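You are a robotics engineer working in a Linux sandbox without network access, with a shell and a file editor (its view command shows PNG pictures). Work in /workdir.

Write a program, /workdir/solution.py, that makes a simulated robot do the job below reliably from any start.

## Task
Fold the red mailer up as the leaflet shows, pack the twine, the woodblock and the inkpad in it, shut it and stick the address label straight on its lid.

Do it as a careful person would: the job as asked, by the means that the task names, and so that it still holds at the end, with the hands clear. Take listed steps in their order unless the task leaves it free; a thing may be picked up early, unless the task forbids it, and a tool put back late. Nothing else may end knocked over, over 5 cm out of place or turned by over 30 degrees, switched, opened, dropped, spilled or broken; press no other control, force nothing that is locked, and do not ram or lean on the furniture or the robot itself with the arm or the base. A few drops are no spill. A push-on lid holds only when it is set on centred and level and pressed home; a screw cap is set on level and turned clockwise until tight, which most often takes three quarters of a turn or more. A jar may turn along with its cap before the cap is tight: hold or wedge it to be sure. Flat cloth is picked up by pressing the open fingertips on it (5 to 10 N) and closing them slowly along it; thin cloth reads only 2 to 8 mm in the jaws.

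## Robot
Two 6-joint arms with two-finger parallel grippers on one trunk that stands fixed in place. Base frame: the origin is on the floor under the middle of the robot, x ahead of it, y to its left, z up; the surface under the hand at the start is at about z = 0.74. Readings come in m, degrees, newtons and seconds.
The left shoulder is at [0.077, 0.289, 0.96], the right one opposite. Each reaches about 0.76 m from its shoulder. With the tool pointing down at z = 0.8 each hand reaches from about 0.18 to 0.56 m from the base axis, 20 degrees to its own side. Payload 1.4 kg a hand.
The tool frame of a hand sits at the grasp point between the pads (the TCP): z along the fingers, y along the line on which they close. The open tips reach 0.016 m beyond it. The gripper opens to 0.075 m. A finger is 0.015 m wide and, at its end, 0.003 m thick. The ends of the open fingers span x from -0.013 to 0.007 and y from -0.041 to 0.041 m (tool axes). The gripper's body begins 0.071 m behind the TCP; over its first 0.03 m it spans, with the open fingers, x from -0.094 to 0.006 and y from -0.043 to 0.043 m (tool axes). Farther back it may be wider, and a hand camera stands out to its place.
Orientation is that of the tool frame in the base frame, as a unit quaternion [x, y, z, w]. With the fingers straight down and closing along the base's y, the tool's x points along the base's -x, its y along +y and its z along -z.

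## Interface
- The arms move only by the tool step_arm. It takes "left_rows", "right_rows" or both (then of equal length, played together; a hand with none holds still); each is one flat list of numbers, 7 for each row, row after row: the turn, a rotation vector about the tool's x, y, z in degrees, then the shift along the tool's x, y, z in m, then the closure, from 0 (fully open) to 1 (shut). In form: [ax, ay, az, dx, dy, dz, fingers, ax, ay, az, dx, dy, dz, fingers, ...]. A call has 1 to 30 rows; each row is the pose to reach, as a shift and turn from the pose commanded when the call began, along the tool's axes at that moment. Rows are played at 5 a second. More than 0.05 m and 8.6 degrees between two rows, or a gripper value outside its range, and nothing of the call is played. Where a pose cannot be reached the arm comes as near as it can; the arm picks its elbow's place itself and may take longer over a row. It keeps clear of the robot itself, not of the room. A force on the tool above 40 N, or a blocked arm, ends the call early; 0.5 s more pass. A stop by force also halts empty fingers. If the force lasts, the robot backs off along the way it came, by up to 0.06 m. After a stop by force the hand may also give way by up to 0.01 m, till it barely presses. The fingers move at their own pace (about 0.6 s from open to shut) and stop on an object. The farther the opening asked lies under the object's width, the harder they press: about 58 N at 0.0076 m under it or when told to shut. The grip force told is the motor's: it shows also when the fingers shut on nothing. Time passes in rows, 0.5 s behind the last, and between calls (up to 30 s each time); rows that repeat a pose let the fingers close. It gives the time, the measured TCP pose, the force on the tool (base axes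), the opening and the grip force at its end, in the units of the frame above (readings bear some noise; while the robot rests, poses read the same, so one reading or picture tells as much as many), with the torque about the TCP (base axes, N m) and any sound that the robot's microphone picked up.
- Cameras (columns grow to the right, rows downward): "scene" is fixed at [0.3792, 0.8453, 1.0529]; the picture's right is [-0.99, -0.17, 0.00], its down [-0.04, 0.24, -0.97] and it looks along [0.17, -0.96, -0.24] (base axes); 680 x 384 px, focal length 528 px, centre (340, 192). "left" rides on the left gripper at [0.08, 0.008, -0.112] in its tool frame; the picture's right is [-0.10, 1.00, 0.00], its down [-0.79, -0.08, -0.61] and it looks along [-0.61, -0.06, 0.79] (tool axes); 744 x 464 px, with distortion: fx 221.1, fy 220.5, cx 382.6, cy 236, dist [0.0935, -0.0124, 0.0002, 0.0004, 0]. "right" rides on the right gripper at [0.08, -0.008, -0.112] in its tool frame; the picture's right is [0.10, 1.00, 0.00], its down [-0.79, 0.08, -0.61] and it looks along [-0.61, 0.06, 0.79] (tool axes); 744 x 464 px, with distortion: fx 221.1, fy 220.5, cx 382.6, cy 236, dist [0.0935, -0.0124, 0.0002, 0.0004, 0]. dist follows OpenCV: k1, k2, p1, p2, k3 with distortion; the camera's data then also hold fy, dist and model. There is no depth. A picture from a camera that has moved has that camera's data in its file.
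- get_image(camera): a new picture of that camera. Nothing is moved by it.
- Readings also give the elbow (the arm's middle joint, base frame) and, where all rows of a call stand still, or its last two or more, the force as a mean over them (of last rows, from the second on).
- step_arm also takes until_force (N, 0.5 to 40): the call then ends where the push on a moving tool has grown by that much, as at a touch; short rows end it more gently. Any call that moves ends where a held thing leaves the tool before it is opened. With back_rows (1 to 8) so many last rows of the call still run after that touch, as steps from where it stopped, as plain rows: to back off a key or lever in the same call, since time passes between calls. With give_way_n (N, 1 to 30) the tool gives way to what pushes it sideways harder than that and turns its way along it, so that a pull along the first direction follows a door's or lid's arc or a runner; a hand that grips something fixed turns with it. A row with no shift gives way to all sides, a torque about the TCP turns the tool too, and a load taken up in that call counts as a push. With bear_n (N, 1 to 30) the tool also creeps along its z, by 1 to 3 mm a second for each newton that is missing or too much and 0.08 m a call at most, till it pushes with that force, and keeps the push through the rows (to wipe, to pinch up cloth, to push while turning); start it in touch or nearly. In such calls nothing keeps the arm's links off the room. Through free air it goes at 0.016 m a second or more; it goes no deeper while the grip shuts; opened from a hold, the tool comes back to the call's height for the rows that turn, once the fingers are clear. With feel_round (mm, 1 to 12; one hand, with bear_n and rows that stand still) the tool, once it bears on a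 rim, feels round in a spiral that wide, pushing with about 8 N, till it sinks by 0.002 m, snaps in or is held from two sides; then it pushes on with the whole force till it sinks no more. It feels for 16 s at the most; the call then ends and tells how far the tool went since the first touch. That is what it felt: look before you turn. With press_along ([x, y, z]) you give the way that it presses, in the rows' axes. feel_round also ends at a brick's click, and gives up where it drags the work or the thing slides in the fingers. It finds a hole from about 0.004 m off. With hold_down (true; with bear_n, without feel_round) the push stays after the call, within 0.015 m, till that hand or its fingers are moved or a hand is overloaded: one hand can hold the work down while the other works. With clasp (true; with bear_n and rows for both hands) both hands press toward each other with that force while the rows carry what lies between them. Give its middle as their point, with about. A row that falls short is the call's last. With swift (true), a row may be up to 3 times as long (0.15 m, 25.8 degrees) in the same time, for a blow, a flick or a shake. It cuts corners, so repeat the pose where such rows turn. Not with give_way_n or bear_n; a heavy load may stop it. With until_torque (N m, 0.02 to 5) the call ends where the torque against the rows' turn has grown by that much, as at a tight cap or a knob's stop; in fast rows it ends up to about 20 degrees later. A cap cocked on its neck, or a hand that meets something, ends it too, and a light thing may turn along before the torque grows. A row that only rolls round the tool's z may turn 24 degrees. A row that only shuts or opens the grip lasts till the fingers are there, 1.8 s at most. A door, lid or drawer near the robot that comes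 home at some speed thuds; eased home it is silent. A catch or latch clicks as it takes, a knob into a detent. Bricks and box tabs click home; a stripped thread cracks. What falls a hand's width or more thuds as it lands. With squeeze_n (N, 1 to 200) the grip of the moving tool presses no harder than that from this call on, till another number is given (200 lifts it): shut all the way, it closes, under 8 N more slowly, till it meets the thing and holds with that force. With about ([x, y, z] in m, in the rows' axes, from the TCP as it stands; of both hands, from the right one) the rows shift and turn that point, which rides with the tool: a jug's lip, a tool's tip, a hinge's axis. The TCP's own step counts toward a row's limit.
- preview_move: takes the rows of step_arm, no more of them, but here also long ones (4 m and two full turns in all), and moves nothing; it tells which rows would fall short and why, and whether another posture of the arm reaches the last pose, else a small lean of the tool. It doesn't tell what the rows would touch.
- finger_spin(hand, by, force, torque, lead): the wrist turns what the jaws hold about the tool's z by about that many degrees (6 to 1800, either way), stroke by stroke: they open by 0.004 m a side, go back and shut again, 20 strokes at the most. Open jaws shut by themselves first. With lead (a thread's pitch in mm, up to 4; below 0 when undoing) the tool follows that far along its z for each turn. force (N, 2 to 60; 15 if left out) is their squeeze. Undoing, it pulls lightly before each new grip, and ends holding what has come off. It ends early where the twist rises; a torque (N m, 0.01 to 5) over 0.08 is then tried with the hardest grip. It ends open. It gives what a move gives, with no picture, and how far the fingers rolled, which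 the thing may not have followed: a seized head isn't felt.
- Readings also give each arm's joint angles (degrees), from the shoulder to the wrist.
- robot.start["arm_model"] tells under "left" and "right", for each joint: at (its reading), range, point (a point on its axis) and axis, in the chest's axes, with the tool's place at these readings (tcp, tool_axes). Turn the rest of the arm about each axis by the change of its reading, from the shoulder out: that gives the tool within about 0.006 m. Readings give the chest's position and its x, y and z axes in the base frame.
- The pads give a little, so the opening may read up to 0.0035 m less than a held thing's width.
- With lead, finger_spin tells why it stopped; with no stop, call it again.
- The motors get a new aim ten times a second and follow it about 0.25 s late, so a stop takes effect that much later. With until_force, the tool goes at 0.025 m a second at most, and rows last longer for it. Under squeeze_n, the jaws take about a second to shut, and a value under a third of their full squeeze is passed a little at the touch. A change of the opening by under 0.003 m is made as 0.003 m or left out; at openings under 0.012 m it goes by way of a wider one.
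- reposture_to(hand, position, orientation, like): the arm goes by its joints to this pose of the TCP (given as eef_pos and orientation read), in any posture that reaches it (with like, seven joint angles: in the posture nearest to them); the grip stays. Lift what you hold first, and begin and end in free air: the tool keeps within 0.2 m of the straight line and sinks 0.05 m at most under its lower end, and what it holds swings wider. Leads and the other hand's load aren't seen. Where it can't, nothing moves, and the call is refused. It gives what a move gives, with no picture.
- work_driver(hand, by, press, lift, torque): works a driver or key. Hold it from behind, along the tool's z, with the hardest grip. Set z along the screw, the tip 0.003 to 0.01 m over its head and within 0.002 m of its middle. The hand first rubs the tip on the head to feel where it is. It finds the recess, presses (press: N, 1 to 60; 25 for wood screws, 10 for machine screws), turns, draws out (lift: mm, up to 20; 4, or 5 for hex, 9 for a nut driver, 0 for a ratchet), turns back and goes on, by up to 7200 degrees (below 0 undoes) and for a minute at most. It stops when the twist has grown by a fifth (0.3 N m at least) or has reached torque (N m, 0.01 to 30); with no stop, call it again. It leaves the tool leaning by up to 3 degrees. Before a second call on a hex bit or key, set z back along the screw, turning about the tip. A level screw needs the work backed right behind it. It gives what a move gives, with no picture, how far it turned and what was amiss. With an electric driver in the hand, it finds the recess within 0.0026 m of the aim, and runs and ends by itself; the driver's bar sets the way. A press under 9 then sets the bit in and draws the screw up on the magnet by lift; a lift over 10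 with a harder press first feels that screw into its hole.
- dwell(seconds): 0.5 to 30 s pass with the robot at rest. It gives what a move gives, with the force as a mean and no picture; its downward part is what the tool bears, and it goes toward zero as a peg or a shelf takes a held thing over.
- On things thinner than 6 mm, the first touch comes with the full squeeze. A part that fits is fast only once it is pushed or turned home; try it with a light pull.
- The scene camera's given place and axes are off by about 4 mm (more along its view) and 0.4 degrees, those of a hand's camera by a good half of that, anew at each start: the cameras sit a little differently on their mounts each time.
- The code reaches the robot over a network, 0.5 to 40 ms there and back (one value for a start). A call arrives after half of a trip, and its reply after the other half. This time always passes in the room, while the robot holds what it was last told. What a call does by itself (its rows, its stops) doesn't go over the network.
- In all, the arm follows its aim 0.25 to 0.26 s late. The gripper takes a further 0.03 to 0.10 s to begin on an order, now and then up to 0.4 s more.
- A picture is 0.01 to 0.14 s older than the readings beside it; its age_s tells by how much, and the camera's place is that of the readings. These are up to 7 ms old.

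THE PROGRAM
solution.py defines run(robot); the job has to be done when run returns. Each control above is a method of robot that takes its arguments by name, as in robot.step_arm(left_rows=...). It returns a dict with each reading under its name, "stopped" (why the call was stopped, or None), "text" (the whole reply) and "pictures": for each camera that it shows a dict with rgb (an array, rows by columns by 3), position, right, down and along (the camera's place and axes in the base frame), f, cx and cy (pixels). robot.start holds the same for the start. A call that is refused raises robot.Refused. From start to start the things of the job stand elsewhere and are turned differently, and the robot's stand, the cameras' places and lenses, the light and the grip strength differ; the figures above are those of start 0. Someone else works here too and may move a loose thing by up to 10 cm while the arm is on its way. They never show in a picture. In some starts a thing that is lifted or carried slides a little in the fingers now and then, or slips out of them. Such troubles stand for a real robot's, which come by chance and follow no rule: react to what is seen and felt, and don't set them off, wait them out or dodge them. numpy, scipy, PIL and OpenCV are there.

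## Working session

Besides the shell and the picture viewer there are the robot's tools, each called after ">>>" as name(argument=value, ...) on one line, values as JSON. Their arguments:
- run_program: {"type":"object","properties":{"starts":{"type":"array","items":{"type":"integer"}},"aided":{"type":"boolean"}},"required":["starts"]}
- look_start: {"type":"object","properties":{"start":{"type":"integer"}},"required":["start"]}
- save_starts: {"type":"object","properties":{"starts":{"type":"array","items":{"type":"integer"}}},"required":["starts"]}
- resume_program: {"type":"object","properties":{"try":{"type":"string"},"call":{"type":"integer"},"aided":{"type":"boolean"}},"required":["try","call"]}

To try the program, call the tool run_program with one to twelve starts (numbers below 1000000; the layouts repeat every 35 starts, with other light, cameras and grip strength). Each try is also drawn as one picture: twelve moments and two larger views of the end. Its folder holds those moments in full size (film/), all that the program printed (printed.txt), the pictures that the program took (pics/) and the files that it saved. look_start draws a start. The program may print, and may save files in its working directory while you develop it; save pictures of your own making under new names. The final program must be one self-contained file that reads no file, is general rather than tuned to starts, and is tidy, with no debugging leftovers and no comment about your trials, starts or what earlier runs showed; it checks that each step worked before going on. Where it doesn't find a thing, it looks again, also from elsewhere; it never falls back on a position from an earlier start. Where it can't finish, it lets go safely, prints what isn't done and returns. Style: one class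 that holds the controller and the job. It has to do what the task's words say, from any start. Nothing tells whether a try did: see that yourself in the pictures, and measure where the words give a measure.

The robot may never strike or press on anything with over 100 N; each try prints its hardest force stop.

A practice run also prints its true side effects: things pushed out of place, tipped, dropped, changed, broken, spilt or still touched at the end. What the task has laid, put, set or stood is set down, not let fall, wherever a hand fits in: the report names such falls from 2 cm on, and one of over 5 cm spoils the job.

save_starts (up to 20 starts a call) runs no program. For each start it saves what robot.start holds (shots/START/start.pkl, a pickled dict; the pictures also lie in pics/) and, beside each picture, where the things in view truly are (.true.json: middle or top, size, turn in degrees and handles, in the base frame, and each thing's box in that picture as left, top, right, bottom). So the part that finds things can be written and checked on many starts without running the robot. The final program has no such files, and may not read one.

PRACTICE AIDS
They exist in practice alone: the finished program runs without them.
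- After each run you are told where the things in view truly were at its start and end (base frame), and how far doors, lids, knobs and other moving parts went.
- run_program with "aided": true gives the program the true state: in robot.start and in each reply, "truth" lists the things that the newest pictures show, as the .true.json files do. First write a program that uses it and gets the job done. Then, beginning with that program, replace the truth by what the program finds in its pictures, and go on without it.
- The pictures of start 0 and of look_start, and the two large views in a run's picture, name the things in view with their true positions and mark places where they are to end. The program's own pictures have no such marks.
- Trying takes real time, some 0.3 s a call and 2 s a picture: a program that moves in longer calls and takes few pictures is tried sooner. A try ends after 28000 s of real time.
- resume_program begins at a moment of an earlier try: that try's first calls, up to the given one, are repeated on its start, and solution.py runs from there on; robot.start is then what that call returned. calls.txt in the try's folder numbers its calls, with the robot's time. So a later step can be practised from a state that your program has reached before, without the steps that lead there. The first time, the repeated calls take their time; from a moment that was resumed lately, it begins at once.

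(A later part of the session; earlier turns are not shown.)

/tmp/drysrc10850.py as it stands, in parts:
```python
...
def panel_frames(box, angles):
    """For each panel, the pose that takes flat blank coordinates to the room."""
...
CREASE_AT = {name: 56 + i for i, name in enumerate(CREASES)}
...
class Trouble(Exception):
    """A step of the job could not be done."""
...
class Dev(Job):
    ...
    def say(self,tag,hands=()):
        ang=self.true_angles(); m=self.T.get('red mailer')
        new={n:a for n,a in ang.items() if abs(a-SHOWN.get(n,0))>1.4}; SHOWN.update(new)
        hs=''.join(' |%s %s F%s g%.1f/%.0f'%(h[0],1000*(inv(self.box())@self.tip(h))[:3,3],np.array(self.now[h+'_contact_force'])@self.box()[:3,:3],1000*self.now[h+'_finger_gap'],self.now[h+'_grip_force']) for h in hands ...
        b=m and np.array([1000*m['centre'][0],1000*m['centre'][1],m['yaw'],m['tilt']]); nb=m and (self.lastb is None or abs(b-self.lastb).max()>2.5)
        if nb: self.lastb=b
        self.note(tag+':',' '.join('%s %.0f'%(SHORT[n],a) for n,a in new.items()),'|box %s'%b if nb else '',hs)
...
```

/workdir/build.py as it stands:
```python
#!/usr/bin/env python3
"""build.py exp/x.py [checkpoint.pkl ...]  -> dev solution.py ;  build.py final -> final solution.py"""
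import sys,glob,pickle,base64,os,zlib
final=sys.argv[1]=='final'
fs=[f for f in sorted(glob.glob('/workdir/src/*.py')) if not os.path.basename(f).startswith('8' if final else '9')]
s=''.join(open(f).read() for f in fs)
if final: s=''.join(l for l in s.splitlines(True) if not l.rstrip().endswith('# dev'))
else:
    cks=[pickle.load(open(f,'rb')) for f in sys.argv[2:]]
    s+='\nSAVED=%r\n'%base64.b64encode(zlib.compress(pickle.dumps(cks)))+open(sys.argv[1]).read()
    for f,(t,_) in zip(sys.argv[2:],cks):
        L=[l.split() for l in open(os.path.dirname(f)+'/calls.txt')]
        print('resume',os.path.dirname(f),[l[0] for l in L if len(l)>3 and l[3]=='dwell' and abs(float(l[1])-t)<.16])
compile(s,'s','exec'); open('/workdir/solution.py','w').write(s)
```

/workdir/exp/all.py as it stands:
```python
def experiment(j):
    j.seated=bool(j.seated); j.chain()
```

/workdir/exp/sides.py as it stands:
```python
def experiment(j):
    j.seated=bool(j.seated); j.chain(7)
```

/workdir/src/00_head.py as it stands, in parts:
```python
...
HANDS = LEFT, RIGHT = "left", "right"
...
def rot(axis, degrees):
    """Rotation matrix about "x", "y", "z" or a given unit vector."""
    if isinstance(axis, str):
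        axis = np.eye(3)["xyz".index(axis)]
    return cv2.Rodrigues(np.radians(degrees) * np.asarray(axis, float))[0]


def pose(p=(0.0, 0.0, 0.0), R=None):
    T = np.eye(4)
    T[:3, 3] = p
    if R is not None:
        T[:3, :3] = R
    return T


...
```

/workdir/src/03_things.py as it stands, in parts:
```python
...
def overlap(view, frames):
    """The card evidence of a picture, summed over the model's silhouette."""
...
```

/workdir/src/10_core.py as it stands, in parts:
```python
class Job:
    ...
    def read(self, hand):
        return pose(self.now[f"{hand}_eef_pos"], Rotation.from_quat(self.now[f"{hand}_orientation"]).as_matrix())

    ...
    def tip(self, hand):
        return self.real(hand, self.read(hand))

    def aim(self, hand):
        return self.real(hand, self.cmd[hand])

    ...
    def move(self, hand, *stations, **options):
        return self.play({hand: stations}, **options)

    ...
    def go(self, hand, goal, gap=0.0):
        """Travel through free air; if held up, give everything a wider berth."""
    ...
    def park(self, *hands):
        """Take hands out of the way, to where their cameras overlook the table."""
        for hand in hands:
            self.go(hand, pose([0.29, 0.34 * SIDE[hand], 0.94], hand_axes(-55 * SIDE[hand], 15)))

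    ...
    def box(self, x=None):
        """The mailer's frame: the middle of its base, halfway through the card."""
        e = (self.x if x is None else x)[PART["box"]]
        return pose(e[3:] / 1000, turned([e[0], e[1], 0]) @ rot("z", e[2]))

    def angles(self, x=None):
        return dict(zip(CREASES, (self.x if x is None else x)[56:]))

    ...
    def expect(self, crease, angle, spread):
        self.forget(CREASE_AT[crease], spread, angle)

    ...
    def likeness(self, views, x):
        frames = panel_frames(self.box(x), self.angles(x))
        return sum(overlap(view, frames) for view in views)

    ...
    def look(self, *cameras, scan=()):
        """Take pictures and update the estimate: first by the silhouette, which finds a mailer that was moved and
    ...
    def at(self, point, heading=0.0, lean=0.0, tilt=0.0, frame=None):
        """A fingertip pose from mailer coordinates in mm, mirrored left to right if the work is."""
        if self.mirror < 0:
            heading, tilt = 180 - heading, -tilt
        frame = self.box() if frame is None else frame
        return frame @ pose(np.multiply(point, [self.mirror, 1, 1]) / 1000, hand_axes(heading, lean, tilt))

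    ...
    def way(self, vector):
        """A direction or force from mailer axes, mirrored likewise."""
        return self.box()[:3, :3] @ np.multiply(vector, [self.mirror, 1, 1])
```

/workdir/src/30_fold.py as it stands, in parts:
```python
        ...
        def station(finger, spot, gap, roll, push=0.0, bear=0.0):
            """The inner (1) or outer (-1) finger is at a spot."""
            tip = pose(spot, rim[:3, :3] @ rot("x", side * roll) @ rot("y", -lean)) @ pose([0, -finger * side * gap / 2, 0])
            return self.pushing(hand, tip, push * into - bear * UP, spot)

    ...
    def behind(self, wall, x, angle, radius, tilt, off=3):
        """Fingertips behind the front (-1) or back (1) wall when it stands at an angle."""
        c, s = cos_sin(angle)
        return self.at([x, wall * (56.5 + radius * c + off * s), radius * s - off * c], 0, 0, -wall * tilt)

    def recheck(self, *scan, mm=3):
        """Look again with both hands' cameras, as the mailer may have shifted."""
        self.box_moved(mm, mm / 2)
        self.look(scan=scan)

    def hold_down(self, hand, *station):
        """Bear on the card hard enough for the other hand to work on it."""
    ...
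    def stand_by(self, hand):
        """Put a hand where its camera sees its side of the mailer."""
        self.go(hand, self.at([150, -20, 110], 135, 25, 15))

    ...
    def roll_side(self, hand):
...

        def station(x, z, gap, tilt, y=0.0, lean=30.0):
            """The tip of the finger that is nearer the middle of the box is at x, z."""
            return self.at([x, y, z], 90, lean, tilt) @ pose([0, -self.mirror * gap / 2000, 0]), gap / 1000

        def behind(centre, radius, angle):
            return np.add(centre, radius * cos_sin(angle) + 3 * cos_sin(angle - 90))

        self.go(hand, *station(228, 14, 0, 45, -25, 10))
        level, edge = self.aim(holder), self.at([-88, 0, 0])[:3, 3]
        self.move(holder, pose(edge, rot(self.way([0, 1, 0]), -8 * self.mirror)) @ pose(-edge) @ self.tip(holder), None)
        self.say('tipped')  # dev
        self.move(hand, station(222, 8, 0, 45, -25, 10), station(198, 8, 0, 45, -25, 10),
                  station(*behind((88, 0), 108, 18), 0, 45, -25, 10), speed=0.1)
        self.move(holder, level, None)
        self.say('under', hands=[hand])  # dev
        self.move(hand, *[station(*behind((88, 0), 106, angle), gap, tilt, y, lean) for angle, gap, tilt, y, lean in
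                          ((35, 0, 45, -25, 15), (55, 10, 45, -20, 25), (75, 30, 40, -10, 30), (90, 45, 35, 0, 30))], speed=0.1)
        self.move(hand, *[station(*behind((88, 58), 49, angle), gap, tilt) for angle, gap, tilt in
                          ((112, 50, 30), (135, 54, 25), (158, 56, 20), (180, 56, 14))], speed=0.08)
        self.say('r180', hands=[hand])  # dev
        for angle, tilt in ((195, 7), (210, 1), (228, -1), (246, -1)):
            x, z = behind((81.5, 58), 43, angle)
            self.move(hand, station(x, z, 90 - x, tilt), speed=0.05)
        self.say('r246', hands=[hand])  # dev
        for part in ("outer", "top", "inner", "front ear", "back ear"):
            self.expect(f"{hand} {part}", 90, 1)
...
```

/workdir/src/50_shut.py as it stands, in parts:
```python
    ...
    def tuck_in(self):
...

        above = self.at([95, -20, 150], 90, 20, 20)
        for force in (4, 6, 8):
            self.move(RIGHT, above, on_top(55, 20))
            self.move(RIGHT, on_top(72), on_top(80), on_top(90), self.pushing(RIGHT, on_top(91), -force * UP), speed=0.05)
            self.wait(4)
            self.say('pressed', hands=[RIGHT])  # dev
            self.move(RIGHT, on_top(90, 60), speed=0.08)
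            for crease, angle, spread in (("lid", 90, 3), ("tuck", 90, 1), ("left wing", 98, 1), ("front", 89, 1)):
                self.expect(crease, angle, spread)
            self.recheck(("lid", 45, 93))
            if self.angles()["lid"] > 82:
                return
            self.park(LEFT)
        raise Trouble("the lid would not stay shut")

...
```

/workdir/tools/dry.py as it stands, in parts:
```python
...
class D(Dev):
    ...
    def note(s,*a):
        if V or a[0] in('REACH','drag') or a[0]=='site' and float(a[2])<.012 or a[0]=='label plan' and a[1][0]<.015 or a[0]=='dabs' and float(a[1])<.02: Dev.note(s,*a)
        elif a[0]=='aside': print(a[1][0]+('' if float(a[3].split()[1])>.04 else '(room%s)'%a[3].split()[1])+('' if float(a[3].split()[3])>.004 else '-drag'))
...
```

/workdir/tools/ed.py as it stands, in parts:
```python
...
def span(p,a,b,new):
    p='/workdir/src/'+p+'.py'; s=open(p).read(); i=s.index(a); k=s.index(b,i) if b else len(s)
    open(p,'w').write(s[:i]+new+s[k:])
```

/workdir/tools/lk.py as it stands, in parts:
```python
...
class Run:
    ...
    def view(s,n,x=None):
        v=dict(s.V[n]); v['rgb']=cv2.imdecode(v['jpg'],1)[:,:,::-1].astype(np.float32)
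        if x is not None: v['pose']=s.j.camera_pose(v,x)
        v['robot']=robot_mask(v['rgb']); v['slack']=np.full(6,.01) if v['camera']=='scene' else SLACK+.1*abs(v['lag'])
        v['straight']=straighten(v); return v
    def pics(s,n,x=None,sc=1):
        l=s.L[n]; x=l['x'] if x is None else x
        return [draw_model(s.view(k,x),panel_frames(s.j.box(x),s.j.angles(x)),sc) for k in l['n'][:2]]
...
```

```bash
cd /workdir && cat > /tmp/a.py <<'E'
exec(open('tools/lk.py').read())
R=Run('083_start54'); a=[np.hstack(R.pics(n)) for n in (153,157)]
R=Run('082_start37'); a+=[np.hstack(R.pics(147))]
cv2.imwrite('/tmp/o.jpg',np.vstack(a))
E
python3 /tmp/a.py; grep -n "def overlap" -A22 src/03_things.py src/04_table.py src/01_model.py; grep -n "def straighten" -A16 src/0*.py
```

```text
src/03_things.py:104:def overlap(view, frames):
src/03_things.py-105-    """The card evidence of a picture, summed over the model's silhouette."""
src/03_things.py-106-    evidence, focal, centre = view["straight"]
src/03_things.py-107-    mask = np.zeros(evidence[0].shape, np.uint8)
src/03_things.py-108-    seen = {name: inv(view["pose"]) @ frame for name, frame in frames.items()}
src/03_things.py-109-    faces = [(PANELS[name][3] @ T[:3, :2].T + T[:3, 3], T[:3, 2] @ T[:3, 3] > 0) for name, T in seen.items()]
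src/03_things.py-110-    for corners, outside in sorted(faces, key=lambda face: (face[1], -norm(face[0].mean(0)))):
src/03_things.py-111-        ahead = corners[:, 2] > 0.01
src/03_things.py-112-        if not ahead.all():
src/03_things.py-113-            cuts = [a + (b - a) * (0.01 - a[2]) / (b[2] - a[2]) for a in corners[ahead] for b in corners[~ahead]]
src/03_things.py-114-            corners = np.array([*corners[ahead], *cuts])
src/03_things.py-115-        if len(corners):
src/03_things.py-116-            paint(mask, corners[:, :2] / corners[:, 2:] * focal + centre, 1 + int(outside))
src/03_things.py-117-    return float(evidence[0][mask == 1].sum() + evidence[1][mask == 2].sum())
src/03_things.py-118-
src/03_things.py-119-
src/03_things.py-120-def card_to_wood(rgb):
src/03_things.py-121-    """A picture with the card in the table's colour, so that a thing looks the same on either."""
src/03_things.py-122-    return np.where(is_card(rgb)[..., None], (rgb[..., :1] * np.float32(WOOD) / 165).clip(0, 255), rgb)
src/03_things.py-123-
src/03_things.py-124-
src/03_things.py-125-def tones(rgb):
src/03_things.py-126-    """Brightness and hue, such that exposure and colour cast only add a constant."""
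src/03_things.py:94:def straighten(view):
src/03_things.py-95-    """Evidence for the card's inner and its deeper red outer face, in small pictures without the lens's distortion,
src/03_things.py-96-    with their focal length and centre."""
src/03_things.py-97-    focal, centre = (350, (225, 128)) if view["camera"] == "scene" else (110, (160, 110))
src/03_things.py-98-    x, y = np.meshgrid(*(np.arange(-c, c + 1) / focal for c in centre))
src/03_things.py-99-    rgb = sample(view["rgb"], project(view, apply(view["pose"], np.stack([x, y, np.ones_like(x)], -1))))
src/03_things.py-100-    outside = is_card(rgb) * ((redness(rgb) - 0.475) * 10).clip(-0.5, 0.5)
src/03_things.py-101-    return (card_evidence(rgb) - outside.clip(0), card_evidence(rgb) + outside.clip(None, 0)), focal, centre
src/03_things.py-102-
src/03_things.py-103-
src/03_things.py-104-def overlap(view, frames):
src/03_things.py-105-    """The card evidence of a picture, summed over the model's silhouette."""
src/03_things.py-106-    evidence, focal, centre = view["straight"]
src/03_things.py-107-    mask = np.zeros(evidence[0].shape, np.uint8)
src/03_things.py-108-    seen = {name: inv(view["pose"]) @ frame for name, frame in frames.items()}
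src/03_things.py-109-    faces = [(PANELS[name][3] @ T[:3, :2].T + T[:3, 3], T[:3, 2] @ T[:3, 3] > 0) for name, T in seen.items()]
src/03_things.py-110-    for corners, outside in sorted(faces, key=lambda face: (face[1], -norm(face[0].mean(0)))):
```

View /tmp/o.jpg

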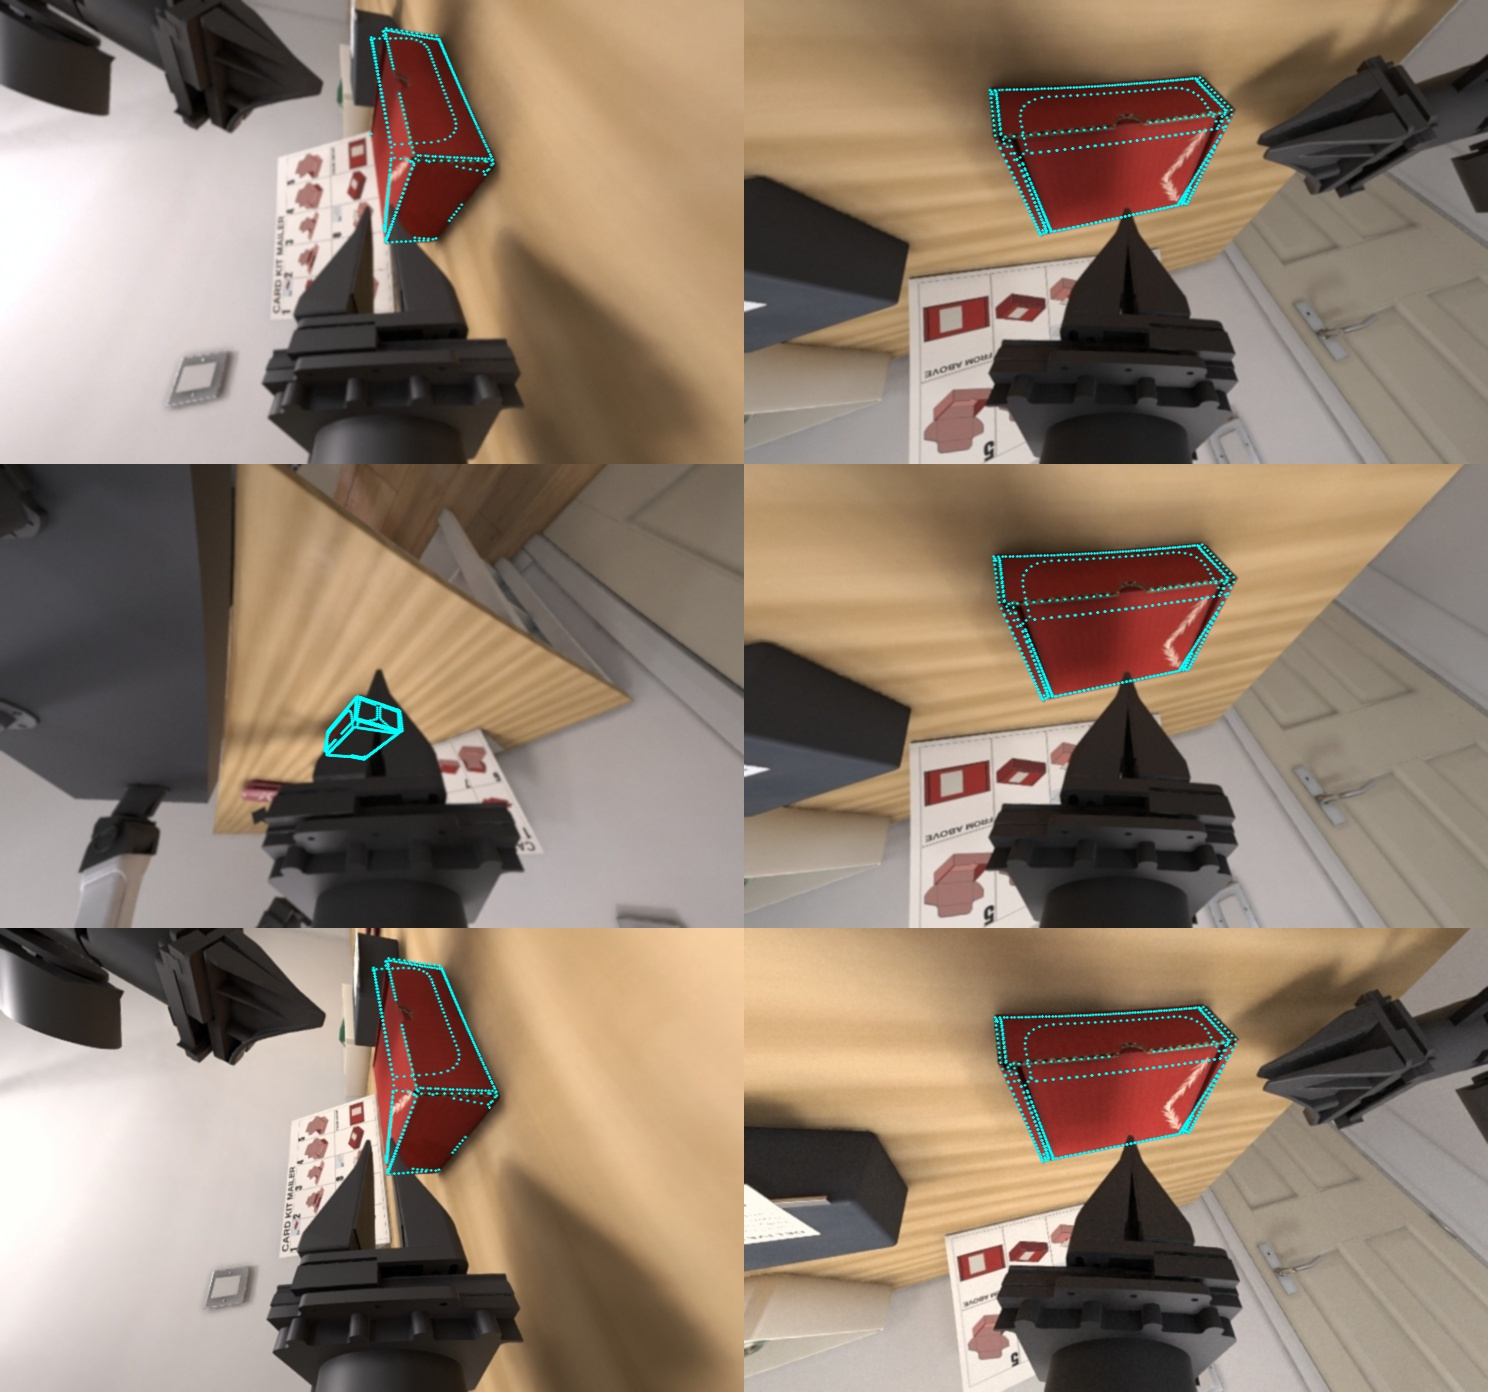

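```bash
cd /workdir && cat > /tmp/a.py <<'E'
exec(open('tools/lk.py').read())
for d in sorted(glob.glob('runs/08[23]_*')):
    R=Run(d[5:])
    for n,l in R.L.items():
        if l['scan'] and l['scan'][0]==('lid',45,93):
            x=l['x'].copy(); out=[]
            for k in l['n']:
                v=R.view(k,x); s=[]
                for a in (93,90,87,84,80,75,70,60):
                    x[CREASE_AT['lid']]=a; s.append(R.j.likeness([v],x))
                out.append('%s %.2f %s'%(v['camera'][0],v['slack'].max(),np.array(s)-s[1]))
            print(d[5:],n,*out)
E
python3 /tmp/a.py
```

```text
082_start37 147 l 0.21 [0 0 5 11 15 10 -185 -416] r 0.13 [-0 0 2 6 3 -47 -126 -312]
082_start38 154 l 0.24 [-1 0 -0 -10 -24 -62 -306 -753] r 0.14 [-0 0 1 1 -4 -52 -140 -326]
082_start39 140 l 0.20 [-0 0 5 -33 -107 -212 -542 -844] r 0.12 [0 0 1 0 -14 -77 -165 -363]
082_start42 137 l 0.15 [0 0 4 -28 -81 -144 -496 -799] r 0.16 [-0 0 1 3 -2 -69 -144 -327]
082_start45 157 l 0.13 [-0 0 5 2 -15 -48 -304 -784] r 0.13 [2 0 3 2 -9 -70 -145 -332]
082_start46 143 l 0.12 [0 0 3 4 -7 -30 -189 -369] r 0.12 [0 0 1 -1 -10 -67 -145 -326]
082_start53 138 l 0.13 [0 0 3 -9 -37 -64 -236 -503] r 0.12 [1 0 2 1 -11 -71 -162 -356]
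082_start55 169 l 0.11 [0 0 4 -28 -104 -212 -463 -711] r 0.11 [0 0 1 3 -8 -74 -163 -363]
082_start60 149 l 0.12 [0 0 4 6 -14 -29 -306 -650] r 0.12 [0 0 1 3 -3 -67 -151 -350]
083_start54 153 l 0.15 [0 0 5 11 9 2 -93 -268] r 0.12 [0 0 1 3 5 -50 -128 -313]
083_start54 155 l 0.13 [0 0 0 0 0 0 0 -2] r 0.14 [0 0 1 4 5 -50 -120 -315]
083_start54 157 l 0.13 [0 0 0 0 0 0 0 -3] r 0.12 [0 0 2 4 6 -46 -122 -312]
083_start63 143 l 0.19 [-0 0 5 0 -8 -36 -360 -710] r 0.11 [-1 0 -1 1 -18 -81 -170 -371]
083_start64 145 l 0.19 [0 0 4 -27 -81 -158 -518 -774] r 0.16 [2 0 -3 -6 -25 -86 -169 -353]
083_start65 147 l 0.15 [0 0 5 -32 -99 -169 -314 -542] r 0.12 [2 0 3 5 -5 -60 -157 -358]
083_start66 158 l 0.19 [0 0 3 3 -13 -35 -266 -672] r 0.12 [1 0 1 1 -12 -86 -171 -374]
083_start67 143 l 0.15 [-0 0 5 -25 -56 -107 -261 -479] r 0.13 [2 0 4 3 -18 -86 -174 -376]
083_start69 141 l 0.26 [0 0 3 -32 -99 -206 -506 -887] r 0.14 [0 0 0 2 -5 -55 -132 -306]
083_start74 142 l 0.18 [-0 0 7 -34 -108 -223 -566 -996] r 0.13 [-0 0 0 -1 -18 -101 -192 -404]
083_start77 133 l 0.16 [0 0 4 -21 -65 -98 -301 -676] r 0.13 [0 0 -1 2 -6 -72 -153 -344]
```

```bash
cd /workdir && python3 - <<'E'
import sys; sys.path.insert(0,'tools'); from ed import *
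sub('30_fold',('''        self.look(scan=scan)

''','''        return self.look(scan=scan)

    def looks_rather(self, views, *states):
        """Whether pictures fit any of some other states of the creases clearly better than the estimate."""
        scores = [sum(overlap(view, panel_frames(self.box(), {**self.angles(), **state})) for view in views)
                  for state in ({}, *states)]
        self.note('rather', np.array(scores) - scores[0])  # dev
        return max(scores) > scores[0] + 50

'''))
span('30_fold','''        self.go(hand, *station(228, 14, 0, 45, -25, 10))''','''        self.move(hand, *[station(*behind((88, 58), 49''','''        level, parts = self.aim(holder), [f"{hand} {part}" for part in ("outer", "top", "inner")]
        for slant in (8, 9, 11, 13):
            # The other hand tips the mailer, so that the flap comes off the table and a finger fits under it.
            self.go(hand, *station(228, 14, 0, 45, -25, 10))
            edge = self.at([-88, 0, 0])[:3, 3]
            self.move(holder, pose(edge, rot(self.way([0, 1, 0]), -slant * self.mirror)) @ pose(-edge) @ self.tip(holder), None)
            self.say('tipped')  # dev
            self.move(hand, station(222, 8, 0, 45, -25, 10), station(198, 8, 0, 45, -25, 10),
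                      station(*behind((88, 0), 108, 18), 0, 45, -25, 10), speed=0.1)
            self.move(holder, level, None)
            self.say('under', hands=[hand])  # dev
            self.move(hand, *[station(*behind((88, 0), 106, angle), *rest) for angle, *rest in
                              ((35, 0, 45, -25, 15), (55, 10, 45, -20, 25), (75, 30, 40, -10, 30), (90, 45, 35))], speed=0.1)
            self.say('r90', hands=[hand])  # dev
            for part, angle in zip(parts, (75, 15, 15)):
                self.expect(part, angle, 5)
            if not self.looks_rather([self.view(camera) for camera in (*HANDS, "scene")], dict.fromkeys(parts, 0)):
                break
            for part in parts:
                self.expect(part, 0, 2)
            self.stand_by(hand)
            self.recheck(mm=8)
        else:
            raise Trouble(f"the {hand} wall would not come up")
''')
sub('50_shut',('''            for crease, angle, spread in (("lid", 90, 3), ("tuck", 90, 1), ("left wing", 98, 1), ("front", 89, 1)):
                self.expect(crease, angle, spread)
            self.recheck(("lid", 45, 93))
            if self.angles()["lid"] > 82:
                return
            self.park(LEFT)
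''','''            for crease, angle in (("lid", 90), ("tuck", 90), ("left wing", 98), ("front", 89)):
                self.expect(crease, angle, 1)
            if not self.looks_rather(self.recheck(), *({"lid": angle} for angle in (80, 70, 55, 35))):
                return
'''))
E
python3 build.py exp/sides.py runs/083_start62/ck_05.pkl runs/083_start54/ck_05.pkl
```

```text
resume runs/083_start62 ['222']
resume runs/083_start54 ['177']
```

>>> resume_program(try="runs/083_start62", call=222, aided=true)

```text
start 62: the program ran to its end; ended at 513 s after 123 calls; force stops 0; side effects: none; picture: runs/084_start62/film.png
truly, at the start (base frame, m): red mailer middle [0.377, 0.084, 0.741], turned -177.0 degrees; twine middle [0.582, 0.359, 0.749], turned -31.0 degrees; red mailer inside top [0.377, 0.08, 0.743], turned -177.0 degrees; woodblock middle [0.512, 0.267, 0.749], turned 25.0 degrees; inkpad middle [0.385, 0.372, 0.749], turned 90.0 degrees; address label middle [0.349, -0.31, 0.815], turned -83.0 degrees; red mailer right back ear middle [0.272, -0.006, 0.741], turned to 0.0 degrees (shut 90.0, open 0.0); red mailer right lid wing middle [0.288, -0.091, 0.741], turned to 0.0 degrees (shut 90.0, open 0.0); red mailer right outer wall middle [0.26, 0.078, 0.741], turned to -0.0 degrees (shut 90.0, open 0.0); red mailer front wall middle [0.373, 0.169, 0.741], turned to 0.0 degrees (shut 90.0, open 0.0); red mailer right wall top middle [0.227, 0.076, 0.741], turned to -0.0 degrees (shut 90.0, open 0.0); red mailer back wall middle [0.382, -0.002, 0.741], turned to -0.0 degrees (shut 90.0, open 0.0); red mailer right inner wall middle [0.196, 0.075, 0.741], turned to -0.0 degrees (shut 90.0, open 0.0); red mailer lid middle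 [0.386, -0.085, 0.741], turned to -0.0 degrees (shut 90.0, open 0.0); red mailer right front ear middle [0.263, 0.162, 0.741], turned to -0.0 degrees (shut 90.0, open 0.0); red mailer left front ear middle [0.482, 0.174, 0.741], turned to -0.0 degrees (shut 90.0, open 0.0)
truly, at the end (base frame, m): red mailer middle [0.425, -0.014, 0.741], turned -105.0 degrees; twine middle [0.582, 0.359, 0.749], turned -31.0 degrees; woodblock middle [0.499, 0.397, 0.749], turned -30.0 degrees; inkpad middle [0.33, 0.407, 0.749], turned 90.0 degrees; address label middle [0.349, -0.31, 0.815], turned -83.0 degrees; red mailer right wall top middle [0.402, -0.097, 0.8], turned to 82.6 degrees (shut 90.0, open 0.0); red mailer right front ear middle [0.372, -0.088, 0.769], turned to 89.5 degrees (shut 90.0, open 0.0); red mailer right inner wall middle [0.403, -0.093, 0.772], turned to 96.6 degrees (shut 90.0, open 0.0); red mailer right outer wall middle [0.401, -0.1, 0.771], turned to 89.6 degrees (shut 90.0, open 0.0); red mailer front wall middle [0.37, 0.0, 0.77], turned to 90.0 degrees (shut 90.0, open 0.0); red mailer right lid wing middle [0.473, -0.129, 0.852], turned to -0.1 degrees (shut 90.0, open 0.0); red mailer lid middle [0.498, -0.034, 0.851], turned to -19.5 degrees (shut 90.0, open 0.0); red mailer back wall middle [0.48, -0.029, 0.771], turned to 89.2 degrees (shut 90.0, open 0.0); red mailer left wall top middle [0.447, 0.068, 0.8], turned to 84.7 degrees (shut 90.0, open 0.0); red mailer left inner wall middle [0.446, 0.064, 0.772], turned to 94.5 degrees (shut 90.0, open 0.0); red mailer tuck flap middle [0.525, -0.042, 0.926], turned to 1.6 degrees (shut 90.0, open 0.0)
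truly, parts that move: red mailer right back ear turns from 90 (shut) to 0 (open) degrees: 0 at the start, -65.4 to 165.8 on the way, 89.5 at the end; red mailer right lid wing turns from 90 (shut) to 0 (open) degrees: 0 at the start, -1 to 0.3 on the way, -0.1 at the end; red mailer right outer wall turns from 90 (shut) to 0 (open) degrees: -0 at the start, -0 to 90.4 on the way, 89.6 at the end; red mailer front wall turns from 90 (shut) to 0 (open) degrees: 0 at the start, 0 to 155.7 on the way, 90 at the end; red mailer right wall top turns from 90 (shut) to 0 (open) degrees: -0 at the start, -0.3 to 99.5 on the way, 82.6 at the end; red mailer back wall turns from 90 (shut) to 0 (open) degrees: -0 at the start, -0.1 to 159 on the way, 89.2 at the end; red mailer right inner wall turns from 90 (shut) to 0 (open) degrees: -0 at the start, -0 to 109.4 on the way, 96.6 at the end; red mailer lid turns from 90 (shut) to 0 (open) degrees: -0 at the start, -46.5 to 9.9 on the way, -19.5 at the end
```

```bash
cd /workdir && cut -c1-200 runs/084_start62/log.txt | grep -v "squeezed\|stroked"
```

```text
[306] ===== 5 fold the right side real 0
[325] grip: front 92 back 88 lid -20 Lfe -24 Lbe -30 Rfe -24   |l [-49 -54 25] F[-1 0 1] g2.2/54
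[346] ear: front 90 back 78 Rbe 166 |box [444 140 -79 0]  |r [55 50 23] F[2 -2 1] g0.0/41
[351]  look#99 fold_ear<fold_side<fol err [-4 -1 -0] back 79/78 Rbe 95/92
[363] ear: Rfe 160 Rbe 92   |r [51 -38 30] F[2 -2 1] g0.0/40
[368]  look#101 fold_ear<fold_side<fol err [-4 -2 -0] front 90/90 Rfe 90/89
[375] grip: Rfe 89 Rbe 90   |r [84 26 30] F[-1 3 1] g2.2/55
[376] upright: back 92   |r [84 19 21] F[-0 2 7] g2.2/54
[378] free: back 89  
[383] tipped: back 88 |box [442 143 -79 0] 
[386] under:  |box [446 131 -80 0]  |r [192 -25 30] F[-0 2 -2] g0.0/40
[388] r90:    |r [110 0 95] F[1 -2 -1] g45.1/0
[388] rather [0 8854]
[395] tipped: Louter 8 |box [446 133 -80 8] 
[398] under: Louter 1 Router 14 Rtop 8 Rinner 7 |box [446 132 -80 0]  |r [193 -24 31] F[1 1 -1] g0.0/37
[400] r90: Router 84 Rtop 6 Rinner 6   |r [111 -0 92] F[2 -6 1] g44.7/0
[400] rather [0 -8028]
[402] r180: Router 90 Rtop 78 Rinner 12   |r [67 2 55] F[3 -4 2] g54.3/0
[406] r246: Rtop 99 Rinner 50   |r [73 5 25] F[4 -4 2] g29.9/1
   !![408] heard: click, click seat<fold_side<fold_ri
[418] holding:    |r [83 -3 54] F[-1 -0 21] g0.0/38
[420] ===== 6 fold the left side real 162
[427] grip:    |r [86 0 23] F[0 -3 1] g8.6/54
[450] ear: Lbe 172 |box [444 -37 -101 0]  |l [-54 49 23] F[-1 -1 2] g0.0/39
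[456]  look#117 fold_ear<fold_side<fol err [-5 -2 1] back 89/88
[468] ear: Lfe 164 Lbe 96   |l [-50 -39 32] F[-2 -1 0] g0.0/39
[472]  look#119 fold_ear<fold_side<fol err [-4 -1 0] front 90/90 Lfe 92/91
[477] tipped:  |box [443 -38 -100 8] 
[479] under: Louter 12 Ltop 7 Linner 7 |box [443 -38 -100 1]  |l [-194 -24 29] F[-2 3 -3] g0.0/39
[482] r90: Lfe 91 Louter 84   |l [-111 -2 93] F[-2 -2 -2] g44.7/0
[482] rather [0 -8992]
[484] r180: Louter 90 Ltop 76 Linner 12   |l [-67 1 57] F[-3 -2 4] g57.0/0
[489] r246: Lbe 94 Ltop 99 Linner 51   |l [-75 5 26] F[-1 -2 4] g28.8/1
   !![491] heard: click, click seat<fold_side<fold_le
[501] holding: Ltop 85 Linner 94   |l [-81 -1 56] F[-0 -2 21] g0.0/40
[513] END real 298: front 90 back 89 lid -20 tuck 2 Ltop 85 Linner 94 Rfe 90 Router 90 Rtop 83 Rinner 97 |box [425 -14 -105 0] 
  rel twi [-401 55 9] 74 t0 woo [-416 -35 9] 75 t0 ink [-382 -201 9] -165 t0 add [306 3 75] 22 t0
```

```bash
cd /workdir && python3 - <<'E'
import sys; sys.path.insert(0,'tools'); from ed import *
sub('30_fold',('(75, 15, 15)','(84, 6, 6)'),('[self.view(camera) for camera in (*HANDS, "scene")], dict','[self.view(camera) for camera in HANDS], dict'))
E
python3 build.py exp/all.py
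```

```text
(no output)
```

>>> run_program(starts=[105,106,107,110,111,113,114,117,118,119,120,138], aided=true)

```text
start 105: the program ran to its end; ended at 789 s after 496 calls; force stops 0; side effects: none; picture: runs/085_start105/film.png
truly, at the start (base frame, m): red mailer middle [0.474, -0.104, 0.741], turned -37.0 degrees; twine middle [0.673, 0.295, 0.749], turned 90.0 degrees; red mailer inside top [0.476, -0.1, 0.743], turned -37.0 degrees; woodblock middle [0.413, 0.23, 0.749], turned 170.0 degrees; inkpad middle [0.558, 0.279, 0.749], turned 117.0 degrees; address label middle [0.399, -0.369, 0.815], turned -76.0 degrees; red mailer left front ear middle [0.336, -0.106, 0.741], turned to -0.0 degrees (shut 90.0, open 0.0); red mailer left outer wall middle [0.38, -0.034, 0.741], turned to -0.0 degrees (shut 90.0, open 0.0); red mailer left wall top middle [0.354, -0.014, 0.741], turned to 0.0 degrees (shut 90.0, open 0.0); red mailer left inner wall middle [0.328, 0.005, 0.741], turned to 0.0 degrees (shut 90.0, open 0.0); red mailer front wall middle [0.423, -0.172, 0.741], turned to 0.0 degrees (shut 90.0, open 0.0); red mailer left back ear middle [0.436, 0.029, 0.741], turned to 0.0 degrees (shut 90.0, open 0.0); red mailer back wall middle [0.525, -0.035, 0.741], turned to -0.0 degrees (shut 90.0, open 0.0); red mailer right front ear middle [0.512, -0.237, 0.741], turned to -0.0 degrees (shut 90.0, open 0.0); label feeder middle [0.441, -0.358, 0.777], turned -76.0 degrees; red mailer right outer wall middle [0.568, -0.174, 0.741], turned to -0.0 degrees (shut 90.0, open 0.0)
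truly, at the end (base frame, m): address label middle [0.453, -0.012, 0.799], turned -51.0 degrees; label feeder middle [0.441, -0.358, 0.777], turned -76.0 degrees; red mailer left wall top middle [0.39, 0.069, 0.8], turned to 84.4 degrees (shut 90.0, open 0.0); red mailer left outer wall middle [0.388, 0.072, 0.771], turned to 89.5 degrees (shut 90.0, open 0.0); red mailer left inner wall middle [0.392, 0.066, 0.772], turned to 94.9 degrees (shut 90.0, open 0.0); folded red t-shirt middle [0.495, -0.595, 0.771], turned -89.0 degrees; red mailer front wall middle [0.399, -0.033, 0.77], turned to 89.4 degrees (shut 90.0, open 0.0); red mailer right wall top middle [0.496, -0.064, 0.8], turned to 82.8 degrees (shut 90.0, open 0.0); red mailer tuck flap middle [0.401, -0.031, 0.769], turned to 88.1 degrees (shut 90.0, open 0.0); folded red t-shirt middle [0.505, -0.591, 0.75], turned -91.0 degrees; red mailer right outer wall middle [0.498, -0.067, 0.771], turned to 89.6 degrees (shut 90.0, open 0.0); red mailer lid middle [0.444, 0.003, 0.797], turned to 91.5 degrees (shut 90.0, open 0.0)
truly, parts that move: red mailer left front ear turns from 90 (shut) to 0 (open) degrees: -0 at the start, -45.8 to 169.4 on the way, 89.5 at the end; red mailer left outer wall turns from 90 (shut) to 0 (open) degrees: -0 at the start, -0 to 90.6 on the way, 89.5 at the end; red mailer left wall top turns from 90 (shut) to 0 (open) degrees: 0 at the start, 0 to 99 on the way, 84.4 at the end; red mailer left inner wall turns from 90 (shut) to 0 (open) degrees: 0 at the start, 0 to 110.8 on the way, 94.9 at the end; red mailer front wall turns from 90 (shut) to 0 (open) degrees: 0 at the start, 0 to 153.5 on the way, 89.4 at the end; red mailer left back ear turns from 90 (shut) to 0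 (open) degrees: 0 at the start, -51.2 to 172 on the way, 89.5 at the end; red mailer back wall turns from 90 (shut) to 0 (open) degrees: -0 at the start, -0.1 to 154.7 on the way, 90.9 at the end; red mailer right front ear turns from 90 (shut) to 0 (open) degrees: -0 at the start, -45.8 to 165.1 on the way, 89.5 at the end

start 106: the program ran to its end; ended at 800 s after 501 calls; force stops 0; side effects: none; picture: runs/085_start106/film.png
truly, at the start (base frame, m): red mailer middle [0.52, -0.024, 0.741], turned 70.0 degrees; twine middle [0.355, 0.202, 0.749], turned -174.0 degrees; red mailer inside top [0.516, -0.023, 0.743], turned 70.0 degrees; woodblock middle [0.506, 0.26, 0.749], turned 132.0 degrees; inkpad middle [0.313, 0.294, 0.749], turned 155.0 degrees; address label middle [0.379, -0.312, 0.815], turned -119.0 degrees; folded red t-shirt middle [0.445, -0.595, 0.771], turned -89.0 degrees; label feeder middle [0.417, -0.332, 0.777], turned -119.0 degrees; folded red t-shirt middle [0.455, -0.59, 0.75], turned -91.0 degrees; red mailer tuck flap middle [0.286, 0.061, 0.741], turned to -0.0 degrees (shut 90.0, open 0.0); red mailer right lid wing middle [0.394, 0.127, 0.741], turned to 0.0 degrees (shut 90.0, open 0.0); red mailer lid middle [0.361, 0.034, 0.741], turned to -0.0 degrees (shut 90.0, open 0.0); red mailer right back ear middle [0.479, 0.108, 0.741], turned to 0.0 degrees (shut 90.0, open 0.0); red mailer back wall middle [0.44, 0.005, 0.741], turned to -0.0 degrees (shut 90.0, open 0.0); red mailer left lid wing middle [0.327, -0.058, 0.741], turned to 0.0 degrees (shut 90.0, open 0.0); red mailer left inner wall middle [0.458, -0.195, 0.741], turned to 0.0 degrees (shut 90.0, open 0.0)
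truly, at the end (base frame, m): address label middle [0.437, -0.029, 0.799], turned -95.0 degrees; label feeder middle [0.417, -0.332, 0.777], turned -119.0 degrees; red mailer right wall top middle [0.429, -0.095, 0.8], turned to 80.5 degrees (shut 90.0, open 0.0); red mailer right outer wall middle [0.429, -0.098, 0.771], turned to 89.6 degrees (shut 90.0, open 0.0); red mailer left wall top middle [0.443, 0.075, 0.8], turned to 84.2 degrees (shut 90.0, open 0.0); red mailer right inner wall middle [0.43, -0.091, 0.772], turned to 98.7 degrees (shut 90.0, open 0.0); folded red t-shirt middle [0.445, -0.595, 0.771], turned -89.0 degrees; red mailer left outer wall middle [0.443, 0.078, 0.771], turned to 89.5 degrees (shut 90.0, open 0.0); folded red t-shirt middle [0.455, -0.59, 0.75], turned -91.0 degrees; red mailer front wall middle [0.379, -0.006, 0.77], turned to 89.3 degrees (shut 90.0, open 0.0); red mailer lid middle [0.437, -0.01, 0.797], turned to 91.5 degrees (shut 90.0, open 0.0)
truly, parts that move: red mailer tuck flap turns from 90 (shut) to 0 (open) degrees: -0 at the start, -19.2 to 116 on the way, 88 at the end; red mailer right lid wing turns from 90 (shut) to 0 (open) degrees: 0 at the start, -0.7 to 172 on the way, 102 at the end; red mailer lid turns from 90 (shut) to 0 (open) degrees: -0 at the start, -41.6 to 91.5 on the way, 91.5 at the end; red mailer right back ear turns from 90 (shut) to 0 (open) degrees: 0 at the start, -55.9 to 164.1 on the way, 89.5 at the end; red mailer back wall turns from 90 (shut) to 0 (open) degrees: -0 at the start, -0.1 to 156.1 on the way, 90.9 at the end; red mailer left lid wing turns from 90 (shut) to 0 (open) degrees: 0 at the start, 0 to 172 on the way, 103.3 at the end; red mailer left inner wall turns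 from 90 (shut) to 0 (open) degrees: 0 at the start, 0 to 111.2 on the way, 95 at the end; red mailer left wall top turns from 90 (shut) to 0 (open) degrees: 0 at the start, 0 to 99.1 on the way, 84.2 at the end

start 107: the program ran to its end; ended at 897 s after 554 calls; force stops 0; side effects: none; picture: runs/085_start107/film.png
truly, at the start (base frame, m): red mailer middle [0.356, -0.052, 0.741], turned -87.0 degrees; twine middle [0.532, 0.299, 0.749], turned 71.0 degrees; red mailer inside top [0.36, -0.052, 0.743], turned -87.0 degrees; woodblock middle [0.648, 0.156, 0.749], turned -138.0 degrees; inkpad middle [0.417, 0.219, 0.749], turned -46.0 degrees; address label middle [0.485, -0.29, 0.815], turned -107.0 degrees; red mailer left inner wall middle [0.347, 0.13, 0.741], turned to 0.0 degrees (shut 90.0, open 0.0); red mailer left wall top middle [0.349, 0.098, 0.741], turned to 0.0 degrees (shut 90.0, open 0.0); red mailer front wall middle [0.271, -0.056, 0.741], turned to 0.0 degrees (shut 90.0, open 0.0); red mailer left outer wall middle [0.351, 0.066, 0.741], turned to -0.0 degrees (shut 90.0, open 0.0); red mailer right front ear middle [0.278, -0.166, 0.741], turned to -0.0 degrees (shut 90.0, open 0.0); red mailer left back ear middle [0.435, 0.062, 0.741], turned to 0.0 degrees (shut 90.0, open 0.0); red mailer right outer wall middle [0.362, -0.169, 0.741], turned to -0.0 degrees (shut 90.0, open 0.0); red mailer left front ear middle [0.267, 0.054, 0.741], turned to -0.0 degrees (shut 90.0, open 0.0); red mailer right wall top middle [0.364, -0.202, 0.741], turned to 0.0 degrees (shut 90.0, open 0.0); red mailer left lid wing middle [0.522, 0.055, 0.741], turned to 0.0 degrees (shut 90.0, open 0.0)
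truly, at the end (base frame, m): address label middle [0.449, -0.01, 0.799], turned -51.0 degrees; label feeder middle [0.526, -0.302, 0.777], turned -107.0 degrees; red mailer left wall top middle [0.383, 0.07, 0.8], turned to 85.8 degrees (shut 90.0, open 0.0); red mailer left outer wall middle [0.381, 0.073, 0.771], turned to 89.5 degrees (shut 90.0, open 0.0); red mailer left inner wall middle [0.386, 0.067, 0.772], turned to 93.5 degrees (shut 90.0, open 0.0); red mailer front wall middle [0.392, -0.032, 0.77], turned to 89.4 degrees (shut 90.0, open 0.0); folded red t-shirt middle [0.445, -0.645, 0.771], turned -89.0 degrees; red mailer right inner wall middle [0.487, -0.06, 0.772], turned to 99.6 degrees (shut 90.0, open 0.0); folded red t-shirt middle [0.455, -0.64, 0.75], turned -91.0 degrees; red mailer lid middle [0.437, 0.004, 0.797], turned to 91.5 degrees (shut 90.0, open 0.0); red mailer back wall middle [0.48, 0.038, 0.771], turned to 90.9 degrees (shut 90.0, open 0.0)
truly, parts that move: red mailer left inner wall turns from 90 (shut) to 0 (open) degrees: 0 at the start, 0 to 110.2 on the way, 93.5 at the end; red mailer left wall top turns from 90 (shut) to 0 (open) degrees: 0 at the start, 0 to 99.1 on the way, 85.8 at the end; red mailer front wall turns from 90 (shut) to 0 (open) degrees: 0 at the start, 0 to 150.1 on the way, 89.4 at the end; red mailer left outer wall turns from 90 (shut) to 0 (open) degrees: -0 at the start, -0 to 90.4 on the way, 89.5 at the end; red mailer right front ear turns from 90 (shut) to 0 (open) degrees: -0 at the start, -32.6 to 164.2 on the way, 89.5 at the end; red mailer left back ear turns from 90 (shut) to 0 (open) degrees: 0 at the start, -14.3 to 172 on the way, 89.5 at the end; red mailer right outer wall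 turns from 90 (shut) to 0 (open) degrees: -0 at the start, -0 to 90.5 on the way, 89.6 at the end; red mailer left front ear turns from 90 (shut) to 0 (open) degrees: -0 at the start, -32.6 to 161 on the way, 89.5 at the end

start 110: the program ran to its end; ended at 803 s after 523 calls; force stops 0; side effects: none; picture: runs/085_start110/film.png
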